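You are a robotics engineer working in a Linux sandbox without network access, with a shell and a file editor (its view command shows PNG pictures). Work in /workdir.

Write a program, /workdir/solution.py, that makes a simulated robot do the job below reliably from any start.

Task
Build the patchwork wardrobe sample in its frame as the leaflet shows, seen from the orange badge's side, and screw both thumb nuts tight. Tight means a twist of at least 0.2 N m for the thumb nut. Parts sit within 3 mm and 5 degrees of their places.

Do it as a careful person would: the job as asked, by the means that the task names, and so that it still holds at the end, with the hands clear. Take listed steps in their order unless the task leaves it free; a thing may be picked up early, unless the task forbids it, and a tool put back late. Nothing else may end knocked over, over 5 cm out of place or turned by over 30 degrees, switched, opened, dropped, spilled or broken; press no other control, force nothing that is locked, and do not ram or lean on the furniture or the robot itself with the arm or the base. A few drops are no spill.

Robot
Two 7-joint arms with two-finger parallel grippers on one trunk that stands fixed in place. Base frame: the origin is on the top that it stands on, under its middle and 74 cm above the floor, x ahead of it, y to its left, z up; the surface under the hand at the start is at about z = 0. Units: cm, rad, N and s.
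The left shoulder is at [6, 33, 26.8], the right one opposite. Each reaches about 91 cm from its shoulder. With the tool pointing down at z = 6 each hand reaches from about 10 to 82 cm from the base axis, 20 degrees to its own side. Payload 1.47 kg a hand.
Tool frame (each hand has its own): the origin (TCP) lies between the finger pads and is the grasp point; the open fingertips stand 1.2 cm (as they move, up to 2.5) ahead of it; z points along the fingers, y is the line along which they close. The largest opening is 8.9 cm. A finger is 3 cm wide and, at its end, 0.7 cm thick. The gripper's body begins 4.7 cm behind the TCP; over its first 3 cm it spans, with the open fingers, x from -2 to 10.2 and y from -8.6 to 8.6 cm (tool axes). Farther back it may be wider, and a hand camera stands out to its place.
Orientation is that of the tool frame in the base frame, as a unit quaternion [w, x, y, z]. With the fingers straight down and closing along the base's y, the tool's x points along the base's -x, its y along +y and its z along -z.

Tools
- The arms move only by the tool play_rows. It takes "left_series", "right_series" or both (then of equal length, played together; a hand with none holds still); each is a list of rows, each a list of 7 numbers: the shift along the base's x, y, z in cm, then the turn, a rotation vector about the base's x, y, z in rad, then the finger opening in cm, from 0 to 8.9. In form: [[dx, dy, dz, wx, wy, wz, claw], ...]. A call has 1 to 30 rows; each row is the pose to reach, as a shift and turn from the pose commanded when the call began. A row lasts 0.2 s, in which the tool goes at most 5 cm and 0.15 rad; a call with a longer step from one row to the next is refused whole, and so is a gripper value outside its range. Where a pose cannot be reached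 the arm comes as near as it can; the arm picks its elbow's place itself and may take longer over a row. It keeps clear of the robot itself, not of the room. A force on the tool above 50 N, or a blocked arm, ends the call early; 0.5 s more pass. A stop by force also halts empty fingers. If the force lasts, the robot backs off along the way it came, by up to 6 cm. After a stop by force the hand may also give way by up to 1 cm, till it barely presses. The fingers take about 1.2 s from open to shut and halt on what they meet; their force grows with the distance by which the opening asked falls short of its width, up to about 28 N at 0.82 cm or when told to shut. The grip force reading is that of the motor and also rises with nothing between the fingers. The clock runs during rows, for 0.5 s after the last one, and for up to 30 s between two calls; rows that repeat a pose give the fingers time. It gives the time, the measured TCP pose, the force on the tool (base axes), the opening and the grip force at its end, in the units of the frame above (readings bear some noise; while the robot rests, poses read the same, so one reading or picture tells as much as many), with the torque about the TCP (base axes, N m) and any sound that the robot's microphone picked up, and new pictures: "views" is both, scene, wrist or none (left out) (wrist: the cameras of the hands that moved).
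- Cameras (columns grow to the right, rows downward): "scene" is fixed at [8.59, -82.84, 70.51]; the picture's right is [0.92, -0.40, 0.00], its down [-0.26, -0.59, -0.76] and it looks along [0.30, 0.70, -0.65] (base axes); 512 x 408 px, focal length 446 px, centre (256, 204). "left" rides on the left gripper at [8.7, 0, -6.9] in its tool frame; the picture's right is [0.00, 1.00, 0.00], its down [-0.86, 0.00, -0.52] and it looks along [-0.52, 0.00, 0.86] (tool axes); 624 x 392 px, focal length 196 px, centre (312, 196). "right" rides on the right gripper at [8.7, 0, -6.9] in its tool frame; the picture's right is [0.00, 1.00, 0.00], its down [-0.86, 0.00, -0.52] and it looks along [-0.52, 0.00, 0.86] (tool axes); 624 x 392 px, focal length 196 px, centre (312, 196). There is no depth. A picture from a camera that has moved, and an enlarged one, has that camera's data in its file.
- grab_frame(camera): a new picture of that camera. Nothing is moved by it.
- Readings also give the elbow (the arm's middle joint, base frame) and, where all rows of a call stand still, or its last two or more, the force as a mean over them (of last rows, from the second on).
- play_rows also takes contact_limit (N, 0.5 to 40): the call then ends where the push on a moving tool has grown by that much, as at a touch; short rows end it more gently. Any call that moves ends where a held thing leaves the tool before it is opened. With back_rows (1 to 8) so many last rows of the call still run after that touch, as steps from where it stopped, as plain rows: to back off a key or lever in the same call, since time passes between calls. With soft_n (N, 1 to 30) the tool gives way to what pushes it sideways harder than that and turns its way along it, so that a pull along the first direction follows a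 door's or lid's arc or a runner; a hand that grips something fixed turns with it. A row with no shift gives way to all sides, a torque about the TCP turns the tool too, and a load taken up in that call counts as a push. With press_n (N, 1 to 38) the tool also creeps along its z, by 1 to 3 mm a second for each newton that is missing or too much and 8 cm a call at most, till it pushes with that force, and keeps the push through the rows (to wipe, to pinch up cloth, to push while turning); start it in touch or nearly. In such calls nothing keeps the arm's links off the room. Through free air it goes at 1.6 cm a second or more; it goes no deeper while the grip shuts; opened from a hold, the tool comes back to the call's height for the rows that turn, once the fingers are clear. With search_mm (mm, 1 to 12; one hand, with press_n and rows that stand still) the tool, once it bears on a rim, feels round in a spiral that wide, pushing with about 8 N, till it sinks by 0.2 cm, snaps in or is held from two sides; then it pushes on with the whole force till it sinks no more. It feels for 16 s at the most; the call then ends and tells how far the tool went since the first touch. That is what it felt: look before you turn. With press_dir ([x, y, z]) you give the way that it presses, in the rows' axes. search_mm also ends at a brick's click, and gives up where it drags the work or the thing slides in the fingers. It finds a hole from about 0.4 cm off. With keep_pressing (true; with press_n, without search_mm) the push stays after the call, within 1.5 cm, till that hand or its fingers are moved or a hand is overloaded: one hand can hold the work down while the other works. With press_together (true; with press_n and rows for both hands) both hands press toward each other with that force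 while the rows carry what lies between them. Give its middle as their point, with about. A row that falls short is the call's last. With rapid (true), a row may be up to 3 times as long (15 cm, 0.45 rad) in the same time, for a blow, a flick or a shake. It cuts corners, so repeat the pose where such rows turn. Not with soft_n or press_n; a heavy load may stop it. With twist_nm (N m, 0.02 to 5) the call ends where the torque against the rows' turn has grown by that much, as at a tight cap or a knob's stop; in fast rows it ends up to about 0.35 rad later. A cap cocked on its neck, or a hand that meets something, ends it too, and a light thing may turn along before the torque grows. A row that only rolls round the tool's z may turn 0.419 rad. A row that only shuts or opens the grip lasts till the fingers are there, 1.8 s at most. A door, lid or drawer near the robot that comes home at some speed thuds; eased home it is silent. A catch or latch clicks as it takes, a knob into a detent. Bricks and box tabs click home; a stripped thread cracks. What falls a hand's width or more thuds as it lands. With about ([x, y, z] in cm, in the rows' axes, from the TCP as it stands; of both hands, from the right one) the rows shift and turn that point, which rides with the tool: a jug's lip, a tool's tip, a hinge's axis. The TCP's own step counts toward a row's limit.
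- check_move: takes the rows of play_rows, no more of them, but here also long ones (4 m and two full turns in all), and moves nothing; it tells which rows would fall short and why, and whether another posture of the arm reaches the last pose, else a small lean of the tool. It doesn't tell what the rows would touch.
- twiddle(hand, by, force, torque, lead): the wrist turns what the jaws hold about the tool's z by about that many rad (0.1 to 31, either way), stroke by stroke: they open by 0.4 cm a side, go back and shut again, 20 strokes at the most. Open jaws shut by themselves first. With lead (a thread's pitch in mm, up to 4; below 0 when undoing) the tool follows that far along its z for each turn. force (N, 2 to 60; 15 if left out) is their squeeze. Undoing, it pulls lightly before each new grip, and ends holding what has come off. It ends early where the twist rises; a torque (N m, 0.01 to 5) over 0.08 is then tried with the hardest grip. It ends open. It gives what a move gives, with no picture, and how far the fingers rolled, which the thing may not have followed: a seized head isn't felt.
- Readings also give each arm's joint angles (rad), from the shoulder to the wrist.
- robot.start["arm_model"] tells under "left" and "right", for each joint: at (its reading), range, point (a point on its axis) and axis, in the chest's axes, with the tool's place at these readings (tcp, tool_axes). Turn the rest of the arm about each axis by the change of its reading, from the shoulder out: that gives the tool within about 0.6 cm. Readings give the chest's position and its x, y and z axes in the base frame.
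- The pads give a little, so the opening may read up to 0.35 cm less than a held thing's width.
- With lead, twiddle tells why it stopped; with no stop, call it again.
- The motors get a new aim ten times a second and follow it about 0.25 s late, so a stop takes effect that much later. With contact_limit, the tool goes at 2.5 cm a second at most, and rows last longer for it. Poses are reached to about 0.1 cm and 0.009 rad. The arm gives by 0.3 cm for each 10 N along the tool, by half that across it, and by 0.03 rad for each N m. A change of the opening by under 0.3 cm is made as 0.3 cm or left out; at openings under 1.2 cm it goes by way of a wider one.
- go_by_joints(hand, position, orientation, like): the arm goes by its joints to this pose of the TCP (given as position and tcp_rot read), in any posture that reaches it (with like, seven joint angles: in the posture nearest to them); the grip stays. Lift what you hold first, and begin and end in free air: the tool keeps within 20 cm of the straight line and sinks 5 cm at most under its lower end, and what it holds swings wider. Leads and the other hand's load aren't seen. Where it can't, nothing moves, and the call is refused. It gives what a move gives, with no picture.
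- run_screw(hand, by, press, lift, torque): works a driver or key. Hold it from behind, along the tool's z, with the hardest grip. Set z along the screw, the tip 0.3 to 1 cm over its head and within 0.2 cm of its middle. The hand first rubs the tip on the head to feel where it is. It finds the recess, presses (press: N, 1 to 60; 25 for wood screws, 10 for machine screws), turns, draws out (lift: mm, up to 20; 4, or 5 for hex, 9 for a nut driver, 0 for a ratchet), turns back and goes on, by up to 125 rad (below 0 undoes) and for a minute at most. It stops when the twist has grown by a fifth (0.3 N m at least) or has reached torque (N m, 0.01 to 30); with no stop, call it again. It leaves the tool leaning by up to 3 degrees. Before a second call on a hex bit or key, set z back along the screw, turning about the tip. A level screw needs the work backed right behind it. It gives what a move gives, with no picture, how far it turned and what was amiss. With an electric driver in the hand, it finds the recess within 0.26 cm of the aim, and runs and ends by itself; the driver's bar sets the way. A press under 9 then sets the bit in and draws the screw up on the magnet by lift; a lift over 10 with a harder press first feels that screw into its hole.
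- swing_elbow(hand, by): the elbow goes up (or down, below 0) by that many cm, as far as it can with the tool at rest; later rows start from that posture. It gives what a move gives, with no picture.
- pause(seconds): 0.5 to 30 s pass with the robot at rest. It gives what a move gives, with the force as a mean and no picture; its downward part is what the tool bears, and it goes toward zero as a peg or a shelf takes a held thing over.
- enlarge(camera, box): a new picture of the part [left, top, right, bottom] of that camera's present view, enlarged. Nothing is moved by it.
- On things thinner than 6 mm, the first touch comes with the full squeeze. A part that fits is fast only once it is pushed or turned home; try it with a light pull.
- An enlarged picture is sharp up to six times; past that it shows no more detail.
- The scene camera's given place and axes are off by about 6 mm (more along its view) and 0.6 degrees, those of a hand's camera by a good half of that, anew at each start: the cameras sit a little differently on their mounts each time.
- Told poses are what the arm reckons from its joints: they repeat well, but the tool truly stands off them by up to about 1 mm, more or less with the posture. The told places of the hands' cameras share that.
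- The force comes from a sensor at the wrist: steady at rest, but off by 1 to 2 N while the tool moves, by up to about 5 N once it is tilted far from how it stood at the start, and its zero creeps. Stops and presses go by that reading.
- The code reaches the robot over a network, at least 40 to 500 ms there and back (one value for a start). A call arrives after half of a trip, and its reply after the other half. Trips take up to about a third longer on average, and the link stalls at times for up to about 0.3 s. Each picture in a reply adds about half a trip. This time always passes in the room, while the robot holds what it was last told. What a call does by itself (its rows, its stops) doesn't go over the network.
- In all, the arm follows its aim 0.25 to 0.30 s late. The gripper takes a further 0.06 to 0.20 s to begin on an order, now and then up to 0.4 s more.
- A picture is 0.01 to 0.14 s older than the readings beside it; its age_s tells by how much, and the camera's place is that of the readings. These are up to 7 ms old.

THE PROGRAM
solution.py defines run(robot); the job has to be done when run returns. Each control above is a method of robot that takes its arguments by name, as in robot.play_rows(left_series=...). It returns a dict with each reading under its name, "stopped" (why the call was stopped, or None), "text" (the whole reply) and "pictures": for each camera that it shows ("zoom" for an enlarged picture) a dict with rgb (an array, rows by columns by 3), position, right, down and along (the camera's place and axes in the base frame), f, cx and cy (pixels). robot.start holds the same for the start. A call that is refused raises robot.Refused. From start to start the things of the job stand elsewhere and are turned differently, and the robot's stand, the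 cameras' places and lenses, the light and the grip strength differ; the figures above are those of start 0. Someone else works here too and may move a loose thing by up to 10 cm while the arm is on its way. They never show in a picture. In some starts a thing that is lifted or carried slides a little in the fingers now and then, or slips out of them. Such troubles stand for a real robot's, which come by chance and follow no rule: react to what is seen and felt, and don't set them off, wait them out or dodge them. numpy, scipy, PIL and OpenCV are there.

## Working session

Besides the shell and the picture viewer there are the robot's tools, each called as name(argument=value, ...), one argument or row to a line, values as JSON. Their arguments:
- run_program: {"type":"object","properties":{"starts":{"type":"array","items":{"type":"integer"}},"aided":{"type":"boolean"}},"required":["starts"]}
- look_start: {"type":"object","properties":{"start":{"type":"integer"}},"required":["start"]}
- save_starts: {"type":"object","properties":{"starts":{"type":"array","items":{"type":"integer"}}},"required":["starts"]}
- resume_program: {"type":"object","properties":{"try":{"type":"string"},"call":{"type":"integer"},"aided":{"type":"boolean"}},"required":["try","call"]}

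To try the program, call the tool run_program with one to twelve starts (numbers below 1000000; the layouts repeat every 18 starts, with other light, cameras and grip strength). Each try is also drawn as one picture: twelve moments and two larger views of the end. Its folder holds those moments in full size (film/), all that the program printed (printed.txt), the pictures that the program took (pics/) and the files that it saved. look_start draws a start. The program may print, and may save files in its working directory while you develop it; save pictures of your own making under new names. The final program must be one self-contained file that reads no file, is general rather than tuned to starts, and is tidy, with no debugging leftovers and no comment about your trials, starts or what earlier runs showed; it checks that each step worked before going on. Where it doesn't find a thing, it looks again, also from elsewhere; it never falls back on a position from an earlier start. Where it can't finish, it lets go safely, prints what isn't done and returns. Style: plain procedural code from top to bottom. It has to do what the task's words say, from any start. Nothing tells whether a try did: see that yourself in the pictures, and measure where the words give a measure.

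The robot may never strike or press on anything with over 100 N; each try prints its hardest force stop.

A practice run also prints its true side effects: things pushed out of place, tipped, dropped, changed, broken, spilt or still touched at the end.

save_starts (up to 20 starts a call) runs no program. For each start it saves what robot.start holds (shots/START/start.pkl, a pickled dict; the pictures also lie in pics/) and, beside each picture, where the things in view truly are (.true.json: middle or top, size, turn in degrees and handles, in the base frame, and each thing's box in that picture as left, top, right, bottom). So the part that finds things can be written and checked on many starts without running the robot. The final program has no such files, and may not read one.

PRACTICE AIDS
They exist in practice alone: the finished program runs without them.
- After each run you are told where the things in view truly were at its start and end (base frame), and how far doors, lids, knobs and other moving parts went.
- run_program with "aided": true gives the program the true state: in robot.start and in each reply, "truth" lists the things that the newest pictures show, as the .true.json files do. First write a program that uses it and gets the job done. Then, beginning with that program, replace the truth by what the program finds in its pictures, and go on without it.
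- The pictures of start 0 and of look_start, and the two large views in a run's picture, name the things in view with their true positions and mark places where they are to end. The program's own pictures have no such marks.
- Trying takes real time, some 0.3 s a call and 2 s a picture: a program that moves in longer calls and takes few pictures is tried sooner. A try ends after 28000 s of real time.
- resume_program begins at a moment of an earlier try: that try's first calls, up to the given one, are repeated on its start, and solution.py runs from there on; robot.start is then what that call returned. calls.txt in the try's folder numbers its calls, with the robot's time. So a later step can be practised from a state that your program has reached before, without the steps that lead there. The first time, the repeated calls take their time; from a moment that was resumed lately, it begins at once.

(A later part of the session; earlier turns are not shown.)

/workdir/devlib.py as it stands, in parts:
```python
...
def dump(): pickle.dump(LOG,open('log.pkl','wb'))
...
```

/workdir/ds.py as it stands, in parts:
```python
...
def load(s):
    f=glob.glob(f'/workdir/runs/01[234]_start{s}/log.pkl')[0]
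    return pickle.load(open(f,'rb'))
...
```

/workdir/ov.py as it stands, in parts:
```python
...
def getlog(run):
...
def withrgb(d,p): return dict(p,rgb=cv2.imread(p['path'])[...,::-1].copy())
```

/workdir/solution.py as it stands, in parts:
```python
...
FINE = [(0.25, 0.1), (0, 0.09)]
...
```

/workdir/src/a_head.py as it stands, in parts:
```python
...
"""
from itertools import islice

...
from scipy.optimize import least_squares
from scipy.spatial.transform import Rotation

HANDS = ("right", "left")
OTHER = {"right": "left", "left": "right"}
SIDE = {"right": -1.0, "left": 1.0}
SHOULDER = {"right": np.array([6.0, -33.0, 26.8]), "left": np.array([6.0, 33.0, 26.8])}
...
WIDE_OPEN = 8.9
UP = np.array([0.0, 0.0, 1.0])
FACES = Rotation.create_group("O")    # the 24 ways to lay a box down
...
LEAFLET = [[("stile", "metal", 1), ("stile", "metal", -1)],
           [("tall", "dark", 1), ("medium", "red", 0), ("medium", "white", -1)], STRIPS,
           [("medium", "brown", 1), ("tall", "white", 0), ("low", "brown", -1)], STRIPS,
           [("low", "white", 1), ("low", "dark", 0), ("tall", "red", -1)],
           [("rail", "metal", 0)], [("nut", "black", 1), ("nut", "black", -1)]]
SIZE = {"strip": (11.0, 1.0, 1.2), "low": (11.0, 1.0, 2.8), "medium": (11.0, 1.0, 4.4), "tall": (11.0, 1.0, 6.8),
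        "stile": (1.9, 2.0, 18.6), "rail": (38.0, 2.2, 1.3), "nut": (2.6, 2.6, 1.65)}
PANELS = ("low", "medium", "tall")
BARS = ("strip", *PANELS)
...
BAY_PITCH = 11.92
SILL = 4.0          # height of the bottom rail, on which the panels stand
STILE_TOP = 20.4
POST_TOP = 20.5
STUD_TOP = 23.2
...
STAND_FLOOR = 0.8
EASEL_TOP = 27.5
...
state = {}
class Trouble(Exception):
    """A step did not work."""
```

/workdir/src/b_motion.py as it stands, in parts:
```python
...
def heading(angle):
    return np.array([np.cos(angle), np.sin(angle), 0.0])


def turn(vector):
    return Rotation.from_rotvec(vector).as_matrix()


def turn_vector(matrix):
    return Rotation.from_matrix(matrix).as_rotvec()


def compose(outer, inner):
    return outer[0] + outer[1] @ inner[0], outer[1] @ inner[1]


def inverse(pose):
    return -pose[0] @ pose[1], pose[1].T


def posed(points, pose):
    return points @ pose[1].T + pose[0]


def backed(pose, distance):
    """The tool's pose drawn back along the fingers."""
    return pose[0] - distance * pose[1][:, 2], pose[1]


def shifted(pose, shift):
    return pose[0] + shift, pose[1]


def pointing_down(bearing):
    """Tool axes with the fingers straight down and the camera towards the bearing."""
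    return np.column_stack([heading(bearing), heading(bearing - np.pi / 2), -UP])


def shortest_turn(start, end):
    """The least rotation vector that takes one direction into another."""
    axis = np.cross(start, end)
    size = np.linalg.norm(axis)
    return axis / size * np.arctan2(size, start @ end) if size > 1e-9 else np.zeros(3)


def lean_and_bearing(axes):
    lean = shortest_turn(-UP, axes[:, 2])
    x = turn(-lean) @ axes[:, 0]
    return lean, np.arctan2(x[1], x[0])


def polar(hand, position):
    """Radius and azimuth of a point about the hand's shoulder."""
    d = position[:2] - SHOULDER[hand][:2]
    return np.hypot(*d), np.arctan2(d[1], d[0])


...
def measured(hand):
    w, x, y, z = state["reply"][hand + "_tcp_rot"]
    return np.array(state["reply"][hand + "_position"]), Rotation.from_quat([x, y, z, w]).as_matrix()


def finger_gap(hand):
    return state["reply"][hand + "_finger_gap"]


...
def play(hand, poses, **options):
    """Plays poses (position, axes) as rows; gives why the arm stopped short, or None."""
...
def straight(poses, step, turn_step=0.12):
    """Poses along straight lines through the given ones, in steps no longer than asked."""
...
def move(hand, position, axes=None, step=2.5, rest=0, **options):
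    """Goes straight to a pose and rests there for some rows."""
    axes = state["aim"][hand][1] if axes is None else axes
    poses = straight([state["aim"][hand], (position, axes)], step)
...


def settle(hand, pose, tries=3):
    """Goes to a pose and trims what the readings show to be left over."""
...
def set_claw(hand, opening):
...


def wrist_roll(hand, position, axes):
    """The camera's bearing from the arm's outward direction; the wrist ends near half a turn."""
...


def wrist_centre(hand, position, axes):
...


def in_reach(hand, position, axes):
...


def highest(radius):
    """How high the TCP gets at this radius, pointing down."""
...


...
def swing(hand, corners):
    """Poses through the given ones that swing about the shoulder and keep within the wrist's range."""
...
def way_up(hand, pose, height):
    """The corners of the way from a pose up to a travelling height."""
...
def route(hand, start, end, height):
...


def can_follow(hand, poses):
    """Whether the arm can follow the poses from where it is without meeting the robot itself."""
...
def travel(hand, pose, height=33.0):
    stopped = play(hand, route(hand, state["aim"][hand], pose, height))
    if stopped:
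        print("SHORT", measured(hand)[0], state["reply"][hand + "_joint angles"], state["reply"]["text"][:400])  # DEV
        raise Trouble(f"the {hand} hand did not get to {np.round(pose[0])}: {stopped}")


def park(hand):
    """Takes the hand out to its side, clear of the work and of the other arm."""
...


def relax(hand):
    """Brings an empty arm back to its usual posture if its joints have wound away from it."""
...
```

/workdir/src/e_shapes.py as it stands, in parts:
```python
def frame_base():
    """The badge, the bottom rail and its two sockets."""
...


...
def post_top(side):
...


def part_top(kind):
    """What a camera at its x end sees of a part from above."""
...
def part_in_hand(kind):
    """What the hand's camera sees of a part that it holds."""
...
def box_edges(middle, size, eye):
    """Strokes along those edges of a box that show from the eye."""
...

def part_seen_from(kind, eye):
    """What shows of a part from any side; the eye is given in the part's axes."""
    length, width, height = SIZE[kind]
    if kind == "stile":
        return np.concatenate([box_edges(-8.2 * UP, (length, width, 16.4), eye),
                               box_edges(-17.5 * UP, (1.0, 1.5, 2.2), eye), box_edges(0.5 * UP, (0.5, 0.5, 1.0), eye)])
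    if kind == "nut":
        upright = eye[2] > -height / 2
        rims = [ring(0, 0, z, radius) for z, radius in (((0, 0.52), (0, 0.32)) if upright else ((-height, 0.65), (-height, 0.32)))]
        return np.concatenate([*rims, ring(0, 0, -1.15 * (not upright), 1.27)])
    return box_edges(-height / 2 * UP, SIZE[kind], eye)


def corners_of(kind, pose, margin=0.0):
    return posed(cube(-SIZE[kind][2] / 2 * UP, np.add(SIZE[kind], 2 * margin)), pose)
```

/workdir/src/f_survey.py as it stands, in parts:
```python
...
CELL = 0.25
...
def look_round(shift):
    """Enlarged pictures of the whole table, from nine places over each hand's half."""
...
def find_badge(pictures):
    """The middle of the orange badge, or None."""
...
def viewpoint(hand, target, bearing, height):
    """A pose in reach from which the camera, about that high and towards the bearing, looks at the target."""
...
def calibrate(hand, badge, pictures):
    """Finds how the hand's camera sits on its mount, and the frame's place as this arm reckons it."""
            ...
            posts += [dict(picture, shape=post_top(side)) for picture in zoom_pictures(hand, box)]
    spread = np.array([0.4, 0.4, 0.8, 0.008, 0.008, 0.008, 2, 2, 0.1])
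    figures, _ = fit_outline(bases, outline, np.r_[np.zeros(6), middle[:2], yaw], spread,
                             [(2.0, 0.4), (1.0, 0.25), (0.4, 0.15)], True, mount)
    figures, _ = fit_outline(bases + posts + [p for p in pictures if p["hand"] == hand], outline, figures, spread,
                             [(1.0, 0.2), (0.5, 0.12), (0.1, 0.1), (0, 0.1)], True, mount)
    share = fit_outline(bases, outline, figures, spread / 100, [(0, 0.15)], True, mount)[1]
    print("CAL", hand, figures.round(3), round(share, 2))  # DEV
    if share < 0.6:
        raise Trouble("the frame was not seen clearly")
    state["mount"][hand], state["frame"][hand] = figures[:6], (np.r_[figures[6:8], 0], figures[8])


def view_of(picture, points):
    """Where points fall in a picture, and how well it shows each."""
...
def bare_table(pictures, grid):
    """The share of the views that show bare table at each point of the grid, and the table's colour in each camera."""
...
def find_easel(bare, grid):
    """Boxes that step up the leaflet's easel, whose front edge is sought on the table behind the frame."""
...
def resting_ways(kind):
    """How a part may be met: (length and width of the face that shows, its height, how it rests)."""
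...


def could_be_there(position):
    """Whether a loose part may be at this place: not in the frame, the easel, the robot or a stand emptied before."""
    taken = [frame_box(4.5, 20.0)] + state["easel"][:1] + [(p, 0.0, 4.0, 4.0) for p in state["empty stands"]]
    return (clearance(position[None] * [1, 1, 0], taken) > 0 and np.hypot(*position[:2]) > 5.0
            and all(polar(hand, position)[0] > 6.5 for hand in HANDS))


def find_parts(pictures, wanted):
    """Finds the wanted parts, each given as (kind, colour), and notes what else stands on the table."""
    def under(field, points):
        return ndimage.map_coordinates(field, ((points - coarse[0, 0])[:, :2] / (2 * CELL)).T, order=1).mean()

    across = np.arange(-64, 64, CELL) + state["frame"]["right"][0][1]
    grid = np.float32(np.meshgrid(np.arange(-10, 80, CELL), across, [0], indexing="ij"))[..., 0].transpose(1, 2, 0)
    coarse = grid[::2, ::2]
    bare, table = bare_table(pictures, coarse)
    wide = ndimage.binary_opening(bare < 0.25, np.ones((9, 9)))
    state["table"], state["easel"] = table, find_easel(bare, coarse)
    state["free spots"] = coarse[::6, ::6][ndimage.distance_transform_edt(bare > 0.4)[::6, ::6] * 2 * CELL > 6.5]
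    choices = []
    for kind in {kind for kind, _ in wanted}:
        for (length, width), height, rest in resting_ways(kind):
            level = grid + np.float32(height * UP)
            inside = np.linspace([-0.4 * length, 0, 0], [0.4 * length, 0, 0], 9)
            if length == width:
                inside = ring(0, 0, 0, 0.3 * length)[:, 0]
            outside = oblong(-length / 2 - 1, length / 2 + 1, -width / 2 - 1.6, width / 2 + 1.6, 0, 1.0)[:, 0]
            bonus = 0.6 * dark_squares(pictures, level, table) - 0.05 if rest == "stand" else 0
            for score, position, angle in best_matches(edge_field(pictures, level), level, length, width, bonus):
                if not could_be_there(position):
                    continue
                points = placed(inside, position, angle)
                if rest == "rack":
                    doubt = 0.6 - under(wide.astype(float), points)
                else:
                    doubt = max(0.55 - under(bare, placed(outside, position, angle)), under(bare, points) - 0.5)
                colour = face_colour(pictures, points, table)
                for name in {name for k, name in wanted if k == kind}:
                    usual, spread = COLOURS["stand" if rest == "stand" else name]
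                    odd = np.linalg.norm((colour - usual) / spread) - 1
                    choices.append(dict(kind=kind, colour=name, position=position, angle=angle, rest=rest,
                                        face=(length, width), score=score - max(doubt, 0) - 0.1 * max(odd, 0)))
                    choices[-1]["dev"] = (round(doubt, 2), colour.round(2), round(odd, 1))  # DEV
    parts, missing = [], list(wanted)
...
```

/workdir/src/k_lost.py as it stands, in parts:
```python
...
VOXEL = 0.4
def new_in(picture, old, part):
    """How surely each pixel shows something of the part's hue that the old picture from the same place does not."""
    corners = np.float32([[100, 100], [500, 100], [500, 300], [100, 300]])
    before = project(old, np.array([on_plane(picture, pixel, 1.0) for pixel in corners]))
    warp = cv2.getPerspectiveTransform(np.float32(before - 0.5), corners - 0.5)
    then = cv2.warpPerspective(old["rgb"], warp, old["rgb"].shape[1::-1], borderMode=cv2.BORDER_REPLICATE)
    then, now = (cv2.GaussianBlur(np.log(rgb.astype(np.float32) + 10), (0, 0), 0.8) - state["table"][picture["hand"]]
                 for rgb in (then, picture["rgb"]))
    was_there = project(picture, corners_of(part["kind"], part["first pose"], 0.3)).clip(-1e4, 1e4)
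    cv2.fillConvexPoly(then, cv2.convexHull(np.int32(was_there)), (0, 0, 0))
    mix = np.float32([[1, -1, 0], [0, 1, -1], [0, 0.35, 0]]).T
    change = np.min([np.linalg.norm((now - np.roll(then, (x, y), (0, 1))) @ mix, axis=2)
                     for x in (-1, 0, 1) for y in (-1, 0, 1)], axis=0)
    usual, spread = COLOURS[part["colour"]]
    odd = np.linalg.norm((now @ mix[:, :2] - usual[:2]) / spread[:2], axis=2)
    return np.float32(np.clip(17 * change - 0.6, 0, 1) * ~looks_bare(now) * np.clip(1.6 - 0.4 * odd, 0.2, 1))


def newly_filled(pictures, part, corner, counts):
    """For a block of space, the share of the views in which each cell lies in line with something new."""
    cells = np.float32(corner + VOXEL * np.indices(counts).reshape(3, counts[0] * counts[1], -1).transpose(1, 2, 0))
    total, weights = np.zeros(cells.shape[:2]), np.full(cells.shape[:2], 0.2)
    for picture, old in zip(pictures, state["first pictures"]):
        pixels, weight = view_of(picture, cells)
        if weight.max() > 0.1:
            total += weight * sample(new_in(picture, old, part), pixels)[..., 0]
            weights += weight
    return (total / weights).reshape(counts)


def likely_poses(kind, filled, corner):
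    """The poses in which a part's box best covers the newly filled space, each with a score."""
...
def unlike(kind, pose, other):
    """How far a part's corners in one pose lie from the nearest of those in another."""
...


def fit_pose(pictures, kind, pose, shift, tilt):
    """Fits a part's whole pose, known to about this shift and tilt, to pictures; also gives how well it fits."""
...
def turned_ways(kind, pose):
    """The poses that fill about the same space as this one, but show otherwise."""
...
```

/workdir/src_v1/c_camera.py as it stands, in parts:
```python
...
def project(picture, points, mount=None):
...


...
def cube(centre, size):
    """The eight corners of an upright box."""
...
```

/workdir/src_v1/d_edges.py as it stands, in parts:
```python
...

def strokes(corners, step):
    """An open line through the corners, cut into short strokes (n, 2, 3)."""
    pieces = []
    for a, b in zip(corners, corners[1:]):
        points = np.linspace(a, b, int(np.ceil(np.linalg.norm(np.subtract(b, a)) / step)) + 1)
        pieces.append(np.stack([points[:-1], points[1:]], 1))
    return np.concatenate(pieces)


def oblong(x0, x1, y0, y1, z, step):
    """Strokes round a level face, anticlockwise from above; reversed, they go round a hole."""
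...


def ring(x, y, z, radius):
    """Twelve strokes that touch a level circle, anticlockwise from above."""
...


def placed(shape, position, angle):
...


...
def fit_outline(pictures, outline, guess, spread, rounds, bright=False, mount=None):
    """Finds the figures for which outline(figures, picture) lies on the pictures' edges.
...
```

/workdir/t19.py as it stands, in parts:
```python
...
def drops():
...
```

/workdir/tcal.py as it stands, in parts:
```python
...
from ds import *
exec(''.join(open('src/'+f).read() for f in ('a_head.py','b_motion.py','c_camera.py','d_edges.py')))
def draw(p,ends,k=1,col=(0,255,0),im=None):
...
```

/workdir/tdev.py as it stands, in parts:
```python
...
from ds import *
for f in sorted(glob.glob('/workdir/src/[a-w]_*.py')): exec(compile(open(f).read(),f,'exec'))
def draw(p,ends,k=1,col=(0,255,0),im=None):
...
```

View /tmp/a.png

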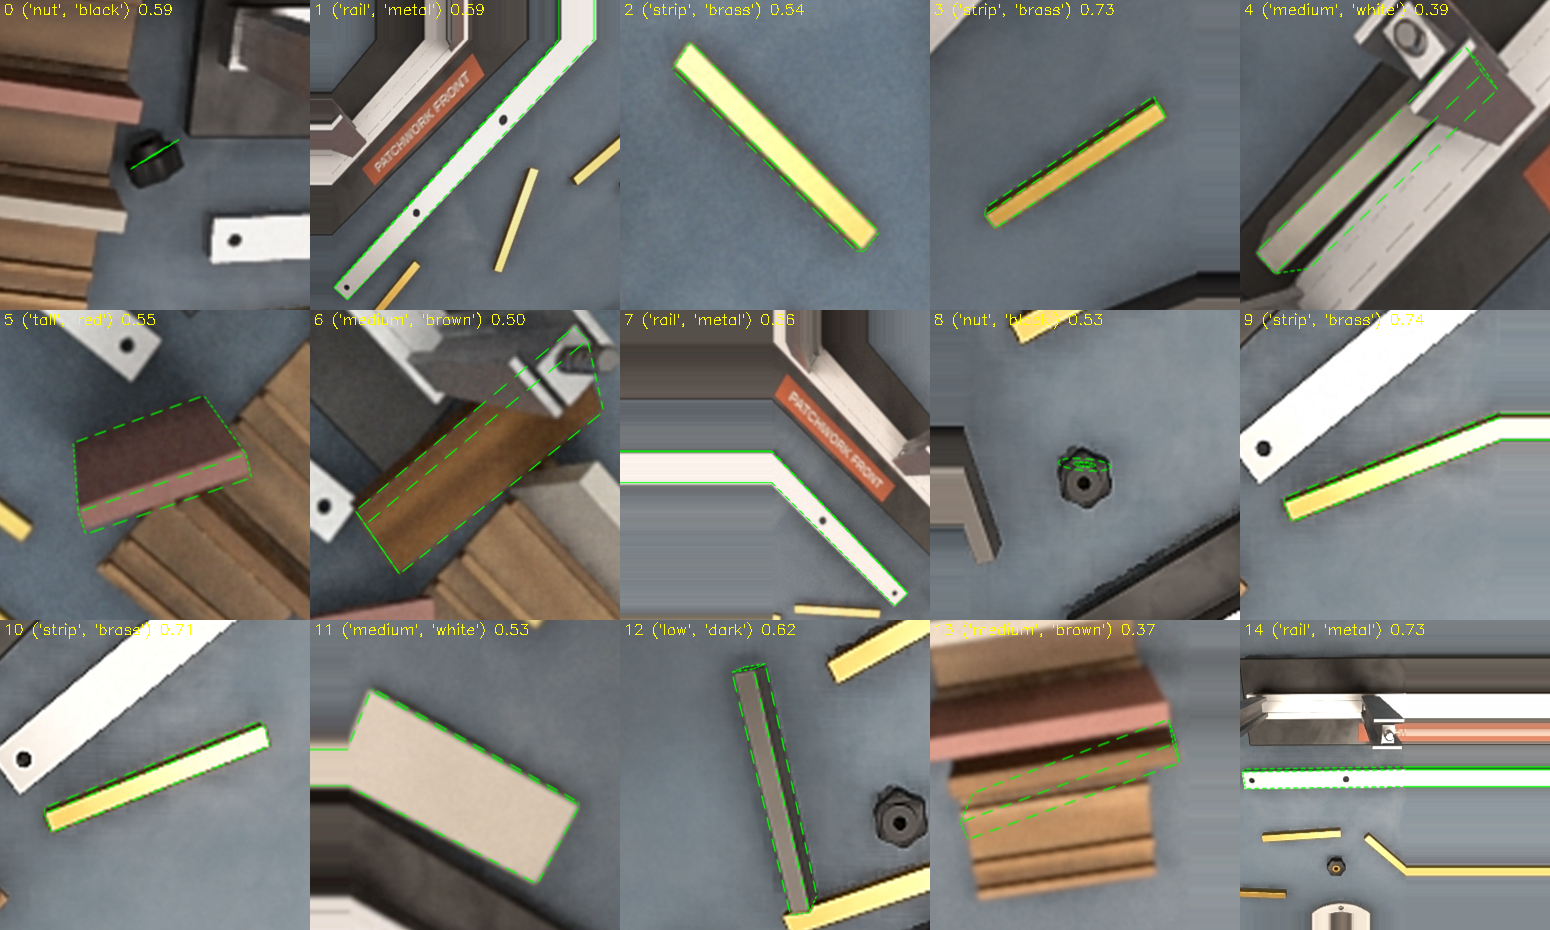

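```bash
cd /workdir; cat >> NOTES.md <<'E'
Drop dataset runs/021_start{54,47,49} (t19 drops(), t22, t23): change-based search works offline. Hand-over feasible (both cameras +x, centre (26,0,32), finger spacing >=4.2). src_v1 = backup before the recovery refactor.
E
cat > src/g_plan.py <<'E'
# ---------------------------------------------------------------- planning

FINGERTIP = 2.49
HOVER = 9.0
GRIP_DEPTH = {"stile": 3.6, "strip": 0.95, "rail": 1.08, "nut": 1.15, **dict.fromkeys(PANELS, 1.2)}


def grip_on(kind, offset=None, lean=0.0, twist=0.0, face=np.eye(3), shallow=0.0):
    """How to take a part over one of its faces, with the tool's pose in the part's axes as it comes and once it holds.

    Bars are taken off their middle, so that the camera clears the stiles. The closing jaws undo a twist.
    """
    offset = 1.2 * (kind in BARS) if offset is None else offset
    _, width, height = np.abs(SIZE[kind] @ face)
    top = height / 2 * face[:, 2] - SIZE[kind][2] / 2 * UP, face
    depth = min(GRIP_DEPTH[kind], height - 0.2 - 1.5 * abs(np.sin(lean))) - shallow
    tip, axes = np.array([offset, 0, -depth]), turn([0, lean, 0]) @ pointing_down(0)
    return dict(width=width, opening=width + (2.2 if kind == "stile" else 1.4) + 3.3 * abs(twist) - 1.5 * shallow,
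                coming=compose(top, backed((tip, turn(twist * UP) @ axes), FINGERTIP)),
                holding=compose(top, backed((tip, axes), FINGERTIP)), by_top=face[2, 2] > 0.9,
                cost=2 * abs(lean) + 4 * abs(twist) + 0.1 * abs(offset) + 8 * shallow)


def in_frame(hand, point, angle=0.0):
    """A pose given in the frame's own axes, as this hand reckons it."""
    middle, yaw = state["frame"][hand]
    return placed(np.array(point, float), middle, yaw), turn((yaw + angle) * UP)


def frame_box(half_depth, half_length, height=STUD_TOP, y=0.0):
    return in_frame("right", [0, y, height])[0], state["frame"]["right"][1], half_depth, half_length


def box_round(kind, pose):
    """The upright box round a part: (middle of its top, angle, half length, half width)."""
    spans = pose[1][:2] * SIZE[kind]
    angle = np.arctan2(*spans[::-1, np.linalg.norm(spans, axis=0).argmax()])
    corners = placed(corners_of(kind, pose), 0, -angle)
    low, high = corners.min(0), corners.max(0)
    top = placed(np.r_[(low + high)[:2] / 2, high[2] + (kind == "stile")], 0, angle)
    return top, angle, *(high - low)[:2] / 2


def filled_up_to(bay):
    return SILL + sum(SIZE[kind][2] for kind, _, where in state["done"] if kind in BARS and where == bay)


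def obstacles(without=None):
    """Upright boxes for all that stands on the table."""
    stiles = [side for kind, _, side in state["done"] if kind == "stile"]
    boxes = [frame_box(4.5, 20.0, 1.6), frame_box(1.2, 19.0, 21.8 if ("rail", "metal", 0) in state["done"] else SILL)]
    boxes += [frame_box(0.5, 5.5, filled_up_to(bay), bay * BAY_PITCH) for bay in (-1, 0, 1)]
    boxes += [frame_box(1.0, 1.0, STUD_TOP + 0.5, y * BAY_PITCH / 2) for y in (-3, 3, *stiles)]
    boxes += [(SHOULDER[hand] + 3 * UP, angle, 4.5, 2.6) for hand in HANDS for angle in np.arange(3) * np.pi / 3]
    boxes += [(11 * UP, 0.0, 4.5, 4.5), (60 * UP, 0.0, 2.5, 2.5), *state["easel"]]
    boxes += [(np.r_[position[:2], 3.5], 0.0, 3.0, 3.0) for position, _ in state["empty stands"]]
    return boxes + [box_round(part["kind"], part["pose"]) for part in state["parts"] if part is not without]


def clearance(points, boxes):
    """The least distance from points to upright boxes."""
    least = np.inf
    for top, angle, *half in boxes:
        local = (points[points[:, 2] < top[2] + 4] - top) @ turn(angle * UP)
        beyond = np.c_[np.abs(local[:, :2]) - half, local[:, 2]]
        distance = np.linalg.norm(np.maximum(beyond, 0), axis=1) + np.minimum(beyond.max(1), 0)
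        least = distance.min(initial=least)
    return least


def hand_shape(opening):
    """Points on the fingers, the gripper, the camera and the wrist, in the tool's axes."""
    rises = np.arange(0, 7.3, 1.2)
    widths = opening / 2 + np.minimum(0.7 + 0.45 * rises, 4.15)
    layers = [oblong(-1.5, 1.5, -width, width, FINGERTIP - rise, 1.6) for rise, width in zip(rises, widths)]
    layers += [oblong(-x, x, -5.2, 5.2, z, 1.8) for x, z in ((2, -4.7), (2.5, -7), (3.75, -9.5), (3.75, -12))]
    layers += [oblong(2, 10.4, -2.2, 2.2, z, 1.8) for z in (-4.7, -7, -9)]
    layers += [ring(0, 0, z, 4.4) for z in np.arange(-14.5, -30, -2.5)]
    return np.concatenate(layers)[:, 0]


def part_shape(kind):
    """Points on a part's sides, in its own axes."""
    length, width, height = SIZE[kind]
    levels = np.linspace(-height, 0, int(height / 2) + 2)
    return np.concatenate([oblong(-length / 2, length / 2, -width / 2, width / 2, z, 1.5)[:, 0] for z in levels])


def arm_underside(hand, pose):
    """Points along the underside of the forearm and the wrist, with the elbow up."""
    wrist = wrist_centre(hand, *pose)
    span = np.linalg.norm(wrist - SHOULDER[hand])
    way = (wrist - SHOULDER[hand]) / span
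    along = np.clip((span ** 2 + 29.8 ** 2 - 35.1 ** 2) / (2 * span), -29.8, 29.8)
    above = (UP - way * way[2]) / np.hypot(*way[:2])
    elbow = SHOULDER[hand] + along * way + np.sqrt(29.8 ** 2 - along ** 2) * above
    line = strokes([(elbow + wrist) / 2, wrist, backed(pose, 24.7)[0]], 2.0)[:, 0]
    return np.concatenate([line + [x, y, -4.8] for x in (-2, 2) for y in (-2, 2)])


def room_along(hand, poses, shape, boxes):
    """How near the arm, with this shape at its end, comes to the boxes on its way through the poses."""
    points = [np.concatenate([posed(shape, pose), arm_underside(hand, pose)]) for pose in poses]
    return clearance(np.concatenate(points), boxes)


def cost_to_reach(hand, pose, opening, boxes):
    """A price for bringing the open hand to a pose on the table; infinite where it cannot be done."""
    if pose[1][2, 2] > -0.5 or not (in_reach(hand, *pose) and in_reach(hand, *backed(pose, HOVER))):
        return np.inf
    hover, shape = backed(pose, HOVER), hand_shape(opening)
    room = room_along(hand, [pose], shape, boxes) if posed(shape, pose)[:, 2].min() > 0.05 else 0
    if room > 0:
        way = straight([pose, hover], 3.0) + swing(hand, way_up(hand, hover, 33.0))[::2]
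        room = min(room, room_along(hand, way, shape, boxes))
    return 1 / min(room, 3.0) + strain(hand, pose) if room > 0 else np.inf


def strain(hand, pose):
    """A price for working very near or very far."""
    return ((np.linalg.norm(wrist_centre(hand, *pose) - SHOULDER[hand]) - 39) / 25) ** 4


def pose_of(part, turned):
    return part["pose"][0], part["pose"][1] @ turn(turned * UP)


def pick_pose(way):
    return compose(pose_of(way["part"], way["turned"]), way["coming"])


def cost_of_failures(hand, pose):
    """A price for trying again what went wrong before."""
    return sum(0.3 + 4 * (np.linalg.norm(pose[0] - position) < 1.5 and np.linalg.norm(pose[1] - axes) < 0.3)
               for failed, (position, axes) in state["failed"] if failed == hand)


def ways_to_take(part, grips):
    """All ways in which a part can be picked up, the best first."""
    boxes, ways = obstacles(part), []
    for hand in HANDS:
        for turned in np.arange(0, 6.2, np.pi / 4 if part["kind"] == "nut" else np.pi):
            for grip in grips:
                way = dict(grip, hand=hand, part=part, turned=turned)
                pick = pick_pose(way)
                way["cost"] += cost_to_reach(hand, pick, grip["opening"], boxes) + cost_of_failures(hand, pick)
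                ways.append(way)
    return sorted((way for way in ways if way["cost"] < np.inf), key=lambda way: way["cost"])


def seats(hand, step):
    """The poses that a step's part may take in the frame; in a side bay, the camera keeps away from the post."""
    kind, _, bay = step
    if kind == "stile":
        return [in_frame(hand, [0, bay * BAY_PITCH / 2, STILE_TOP], angle) for angle in (0, np.pi)]
    if kind == "rail":
        return [in_frame(hand, [0, 0, POST_TOP + SIZE[kind][2]], side * np.pi / 2) for side in (-1, 1)]
    if kind == "nut":
        top = [0, 1.5 * BAY_PITCH * bay, STUD_TOP + 0.85]
        return [in_frame(hand, top, polar(hand, in_frame(hand, top)[0])[1])]
    top = [0, bay * BAY_PITCH, filled_up_to(bay) + SIZE[kind][2]]
    return [in_frame(hand, top, side * np.pi / 2) for side in (-1, 1) if side != bay]


def before_seat(way, seat):
    """The tool's poses on the last of the way to a seat: well clear of the frame, then just beside it."""
    hand, kind = way["hand"], way["part"]["kind"]
    height = STILE_TOP + 7 if kind == "stile" else STUD_TOP + SIZE[kind][2] + (3.0 if kind == "nut" else 2.0)
    position, axes = compose((np.r_[seat[0][:2], height], seat[1]), way["holding"])
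    front = -heading(state["frame"][hand][1])
    axes = turn(-0.3 * np.sign(wrist_roll(hand, position, axes)) * (kind == "stile") * UP) @ axes
    turned = turn(-0.3 * np.sign(wrist_roll(hand, position, axes)) * (kind != "rail") * UP) @ axes
    for distance in (10.0, 6.5, -5.0):
        clear = position + distance * front, turned
        if in_reach(hand, *clear) and strain(hand, clear) < 0.6:
            break
    return [clear, (position + 3.0 * front, axes)]


def carrying_height(way):
    """How high the tool goes so that the part clears the easel."""
    corners = corners_of(way["part"]["kind"], inverse(way["holding"]))
    return EASEL_TOP + 1.5 + corners[:, 2].max()


def way_to_seat(way, seat):
    poses = before_seat(way, seat)
    return route(way["hand"], backed(pick_pose(way), HOVER), poses[0], carrying_height(way)) + poses[1:]


def cost_to_carry(way, seat):
    """A price for carrying a part, taken in this way, to a seat."""
    hand, part, poses = way["hand"], way["part"], way_to_seat(way, seat)
    ends = before_seat(way, seat) + [compose(seat, way["holding"])]
    if not all(in_reach(hand, *pose) for pose in ends):
        return np.inf
    room = room_along(hand, poses, posed(part_shape(part["kind"]), inverse(way["holding"])), obstacles(part))
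    twist = abs(wrist_roll(hand, *poses[0]) - wrist_roll(hand, *poses[-1]))
    return 0.5 / min(room, 1.5) + 0.03 * twist + strain(hand, poses[-1]) if room > 0.3 else np.inf


def twists_for(part):
    """How far the jaws may come askew: a bar on the open table turns with them."""
    return (0, 0.3, -0.3) if part["rest"] == "table" and part["kind"] in BARS else (0,)


def direct_plans(step, part):
    """All ways to take a part straight to its seat."""
    plans = [dict(way, cost=way["cost"] + cost_to_carry(way, seat), step=step, seat=seat, then=set_in)
             for way in ways_to_take(part, [grip_on(step[0], twist=twist) for twist in twists_for(part)])
             for seat in seats(way["hand"], step)]
    return [plan for plan in plans if plan["cost"] < np.inf]


def free_poses(part, axes):
    """Poses with these axes, turned to any side, in which a part rests on open table; the handiest first."""
    boxes, shape = obstacles(part), part_shape(part["kind"]) @ axes.T
    middle = np.r_[shape.mean(0)[:2], shape[:, 2].min()]
    for spot in sorted(state["free spots"], key=lambda spot: max(abs(polar(hand, spot)[0] - 42) for hand in HANDS)):
        for angle in np.arange(4) * np.pi / 4:
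            points = placed(shape - middle, spot, angle)
            if open_table(points).min() > 1.5 and clearance(points, boxes) > 3.5:
                yield placed(-middle, spot, angle), turn(angle * UP) @ axes


def handy_poses(part, step):
    """Free poses from which an upright part can go straight to its seat."""
    return (pose for pose in free_poses(part, np.eye(3))
            if any(plan["cost"] < 2 for plan in direct_plans(step, dict(part, pose=pose, rest="table"))))


def places_to_put(way, poses):
    """Those of the poses, or the same turned half round, in which a part taken in this way can be set down."""
    boxes, shape = obstacles(way["part"]), posed(hand_shape(way["opening"]), way["holding"])
    for position, axes in poses:
        middle = corners_of(way["part"]["kind"], (position, axes)).mean(0) * [1, 1, 0]
        for pose in ((position, axes), (placed(position - middle, middle, np.pi), turn(np.pi * UP) @ axes)):
            pose = shifted(pose, max(0.1 - posed(shape, pose)[:, 2].min(), 0) * UP)
            if cost_to_reach(way["hand"], compose(pose, way["holding"]), way["opening"], boxes) < 2:
                yield pose


def can_take(way, *further):
    """Asks the robot whether the hand gets to a part and on through further poses, with the other hand out of its way."""
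    hand, pick = way["hand"], pick_pose(way)
    park(OTHER[hand])
    there = route(hand, state["aim"][hand], backed(pick, HOVER), 33.0)
    return can_follow(hand, there + [pick]) and (not further or can_follow(hand, there + list(further)))


def parts_for(step):
    return [part for part in state["parts"] if (part["kind"], part["colour"]) == step[:2]]


def plan_direct(steps):
    """The best plan for any of these steps, or None."""
    plans = [plan for step in steps for part in parts_for(step) for plan in direct_plans(step, part)]
    for plan in sorted(plans, key=lambda plan: plan["cost"]):
        if can_take(plan, *way_to_seat(plan, plan["seat"])):
            return plan
    return None


def plan_detour(step, part):
    """A plan to move an upright part that cannot go straight to its seat to a handier spot, or None."""
    if step[0] == "stile":
        return None
    grips = [grip_on(step[0], offset, lean, twist) for offset in ((1.2, -3.5, 3.5) if step[0] in BARS else (0,))
             for lean in (0, 0.35, -0.35, 0.6, -0.6, 0.85, -0.85) for twist in twists_for(part)]
    ways = ways_to_take(part, grips)
    poses = list(islice(handy_poses(part, step), 20)) if ways else []
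    for way in ways:
        if any(places_to_put(way, poses)) and can_take(way):
            return dict(way, step=step, then=put_down)
    return None


E
cat > src/h_handle.py <<'E'
# ---------------------------------------------------------------- picking up and putting down

def measure_part(hand, part, turned):
    """Sets a part's pose by what the hovering hand sees of it."""
    def outline(figures, picture):
        return placed(shape, figures[:3], figures[3])

    kind, shape, (position, axes) = part["kind"], part_top(part["kind"]), part["pose"]
    length, width, height = SIZE[kind]
    if part["rest"] == "fallen":
        pose, share = fit_pose(zoom_pictures(hand, corners_of(kind, part["pose"], 1.0)), kind, part["pose"], 0.3, 0.02)
        print("PART fallen", kind, (pose[0] - position).round(2), turn_vector(pose[1] @ axes.T).round(2), round(share, 2))  # DEV
        check(share > 0.35, f"the {kind} is not where it was seen")
        part["pose"] = pose
        return
    box = cube([0, 0, -height / 2 * (kind in BARS)], [min(length, 15) + 2, width + 2, height * (kind in BARS)])
    pictures = zoom_pictures(hand, posed(box, part["pose"]))
    if kind == "stile":
        guesses = [(STAND_FLOOR + height, "stand", quarter) for quarter in (0, np.pi / 2)]
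    else:
        guesses = [(top, rest, 0) for _, top, rest in resting_ways(kind)]
    angle = np.arctan2(axes[1, 0], axes[0, 0]) + turned
    fits = [(*fit_outline(pictures, outline, [*position[:2], top, angle + quarter], [1, 1, 0.05, 0.1],
                          [(0.8, 0.25), *FINE], kind == "nut"), top, rest) for top, rest, quarter in guesses]
    figures, share, top, rest = max(fits, key=lambda fit: fit[1] + 0.25 * (fit[3] == part["rest"]))
    print("PART", kind, (figures - [*position, angle]).round(2), np.round([f[1] for f in fits], 2), rest)  # DEV
    check(share > 0.6, f"the {kind} is not where it was seen")
    part.update(pose=(np.r_[figures[:2], top], turn((figures[3] - turned) * UP)), rest=rest)


def aim_at(plan):
    """Hovers over the plan's part and measures it; tells whether the plan still fits."""
    hand, before = plan["hand"], pick_pose(plan)
    state["claw"][hand] = plan["opening"]
    travel(hand, backed(before, HOVER))
    state["lost"] = plan["part"], before[0]
    measure_part(hand, plan["part"], plan["turned"])
    return np.linalg.norm(turn_vector(pick_pose(plan)[1] @ before[1].T)) < 0.3


def holds_part():
    held = state["held"]
    return abs(finger_gap(held["hand"]) - held["width"]) < 0.4


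def check_grip():
    check(holds_part(), f"the {state['held']['part']['kind']} is not in the fingers")


def forget(part):
    state["parts"] = [other for other in state["parts"] if other is not part]


def pick_up(plan):
    """Takes the part and lifts it; notes how it should sit in the hand."""
    hand, part, pick = plan["hand"], plan["part"], pick_pose(plan)
    move(hand, *backed(pick, 2 + GRIP_DEPTH[part["kind"]]))
    check(descend(hand, pick, 6.0)[0] < 0.3, f"the fingers met something on their way to the {part['kind']}")
    set_claw(hand, 0.0)
    state["held"] = dict(plan, pose=inverse(plan["holding"]))
    check_grip()
    forget(part)
    if part["rest"] == "stand":
        state["empty stands"].append(part["pose"])
    lifted = shifted(pick, 3.5 * UP)
    stopped = play(hand, straight([state["aim"][hand], lifted], 0.9) + straight([lifted, backed(pick, HOVER)], 2.5))
    check(not stopped, f"the {part['kind']} did not come up: {stopped}")


def descend(hand, pose, limit, beyond=0.0):
    """Feels its way down to a pose, slowly at the end; gives how far above it the tool stopped, and if by a touch."""
    near = shifted(pose, 0.5 * UP)
    poses = straight([state["aim"][hand], near], 0.5, 0.03) + straight([near, shifted(pose, -beyond * UP)], 0.13)
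    stopped = play(hand, poses + poses[-1:], contact_limit=limit)
    print("  down", round(measured(hand)[0][2] - pose[0][2], 2), (measured(hand)[0] - pose[0])[:2].round(2), state["reply"][hand + "_wrist_force"], stopped and stopped[:70])  # DEV
    return measured(hand)[0][2] - pose[0][2], bool(stopped)


def pictures_of_held(poses):
    """Enlarged pictures of the held part, with the tool in each of the poses."""
    held, pictures = state["held"], []
    hand, kind = held["hand"], held["part"]["kind"]
    length, width, height = SIZE[kind]
    boxes = [cube([0, 0, -height / 2 - 0.3], [min(length, 14) + 1, width + 1, height + 2])]
    if kind == "stile":
        boxes = [cube([0, 0, -0.8], [3, 3, 4.6]), cube([0, 0, -16], [3.5, 3, 10])]
    for pose in poses:
        stopped = move(hand, *pose) if np.linalg.norm(pose[0] - state["aim"][hand][0]) > 0.3 else None
        check(not stopped, f"the {kind} was stopped on its way: {stopped}")
        check_grip()
        pictures += [dict(picture, tool=measured(hand)) for box in boxes
                     for picture in zoom_pictures(hand, posed(box, compose(measured(hand), held["pose"])))]
    return pictures


def measure_held(poses):
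    """Finds how the part sits between the fingers, where it may have slid or tipped; tells if it shows clearly."""
    def sitting(figures):
        return compose((figures[:3] + tip, turn(figures[3:])), shifted(held["pose"], -tip))

    def outline(figures, picture):
        return posed(shape, compose(picture["tool"], sitting(figures)))

    def fit(slide, pitch, leeway):
        return fit_outline(pictures, outline, [0, 0, slide, 0, pitch, 0],
                           [0.4, 0.15, 0.06 * leeway, 0.008, 0.01 * leeway, 0.008], [(0.4, 0.25), *FINE], kind == "nut")

    held, tip = state["held"], 2.0 * UP
    kind, pictures = held["part"]["kind"], pictures_of_held(poses)
    shape = part_in_hand(kind)
    figures, share = fit(0, 0, 1)
    first = share  # DEV
    if share < 0.9:
        depth, tilt = FINGERTIP - held["pose"][0][2], 0.035 if kind == "stile" else 0.11
        fits = [fit(slide, step * tilt, 5) for slide in np.arange(depth - GRIP_DEPTH[kind], depth - 0.2, 0.45)
                for step in range(-3, 4)]
        figures, share = max([(figures, share + 0.1), *fits], key=lambda found: found[1])
    print("HELD", kind, figures.round(3), round(first, 2), round(share, 2))  # DEV
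    if share > 0.7:
        held["pose"] = sitting(figures)
    return share > 0.7


def tool_for(pose):
    """The tool's pose that brings the held part to this pose."""
    return compose(pose, inverse(state["held"]["pose"]))


def carry(pose):
    """Takes the held part high over everything, until the tool is in this pose."""
    travel(state["held"]["hand"], pose, carrying_height(state["held"]))
    check_grip()


def can_carry(*poses):
    hand = state["held"]["hand"]
    return can_follow(hand, route(hand, state["aim"][hand], poses[0], carrying_height(state["held"])) + list(poses))


def let_go(rise):
    """Opens the fingers and draws them back."""
    held, state["held"] = state["held"], None
    set_claw(held["hand"], held["opening"])
    move(held["hand"], *backed(state["aim"][held["hand"]], rise))


def lower_onto_table(poses):
    """Sets the held part down in the first of the poses that the hand gets to; gives that pose."""
    held = state["held"]
    pose = next((pose for pose in places_to_put(held, poses)
                 if can_carry(tool_for(shifted(pose, HOVER * UP)), tool_for(pose))), None)
    check(pose, f"there is no room to put the {held['part']['kind']} down")
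    carry(tool_for(shifted(pose, HOVER * UP)))
    if held["by_top"] and abs(held["holding"][1][0, 2]) < 0.1:
        measure_held([state["aim"][held["hand"]]])
    move(held["hand"], *tool_for(shifted(pose, 4 * UP)))
    descend(held["hand"], tool_for(pose), 4.0, 0.3)
    check_grip()
    let_go(HOVER)
    return pose


def put_down(plan):
    """Stands the held part upright on a handy spot."""
    pose = lower_onto_table(handy_poses(plan["part"], plan["step"]))
    state["parts"].append(dict(plan["part"], pose=pose, rest="table"))
    state["lost"] = None


E
cat > src/i_build.py <<'E'
# ---------------------------------------------------------------- building

LOWEST_IN_BAY = 11.0    # below this height of the TCP the camera would meet the stile
DIP = 0.17              # the tilt with which a bar's first end enters its groove


def measure_frame(hand, shape, box):
    """How far a piece of the frame, given in the frame's axes, is from where it is expected; and how well it shows."""
    def outline(figures, picture):
        return posed(shape, frame) + [*figures, 0]

    frame = in_frame(hand, [0, 0, 0])
    pictures = zoom_pictures(hand, posed(box, frame))
    figures, share = fit_outline(pictures, outline, [0, 0], [0.3, 0.3], [(0.4, 0.1), (0.1, 0.07), (0, 0.07)])
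    print("FRAME", figures.round(2), round(share, 2))  # DEV
    return np.r_[figures, 0], share


def upright_shift(hand, number):
    """How far the top of a post (-3, 3) or stile (-1, 1) stands from where it is expected."""
    top = np.array([0, number * BAY_PITCH / 2, STILE_TOP])
    shape = post_top(np.sign(number)) if abs(number) == 3 else part_top("stile") + top
    shift, share = measure_frame(hand, shape, cube(top, [3, 3, 1]))
    check(share > 0.5, "the top of an upright is not seen where it belongs")
    return shift


def camera_side(hand, seat):
    """1 if the camera stands out to the frame's left when a part is in this seat, -1 if to its right."""
    return round(seat[1][:, 0] @ heading(state["frame"][hand][1] + np.pi / 2))


def true_seat(plan):
    """Measures the held part and, from just beside the frame, where its seat really is."""
    hand, seat, (kind, _, bay) = plan["hand"], plan["seat"], plan["step"]
    poses = before_seat(plan, seat)
    check(measure_held(poses) or measure_held(poses), f"the {kind} is not seen clearly in the hand")
    if kind == "stile":
        shift, share = measure_frame(hand, frame_base(), cube([0, bay * BAY_PITCH / 2, SILL], [4, 5, 0]))
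    elif kind == "nut":
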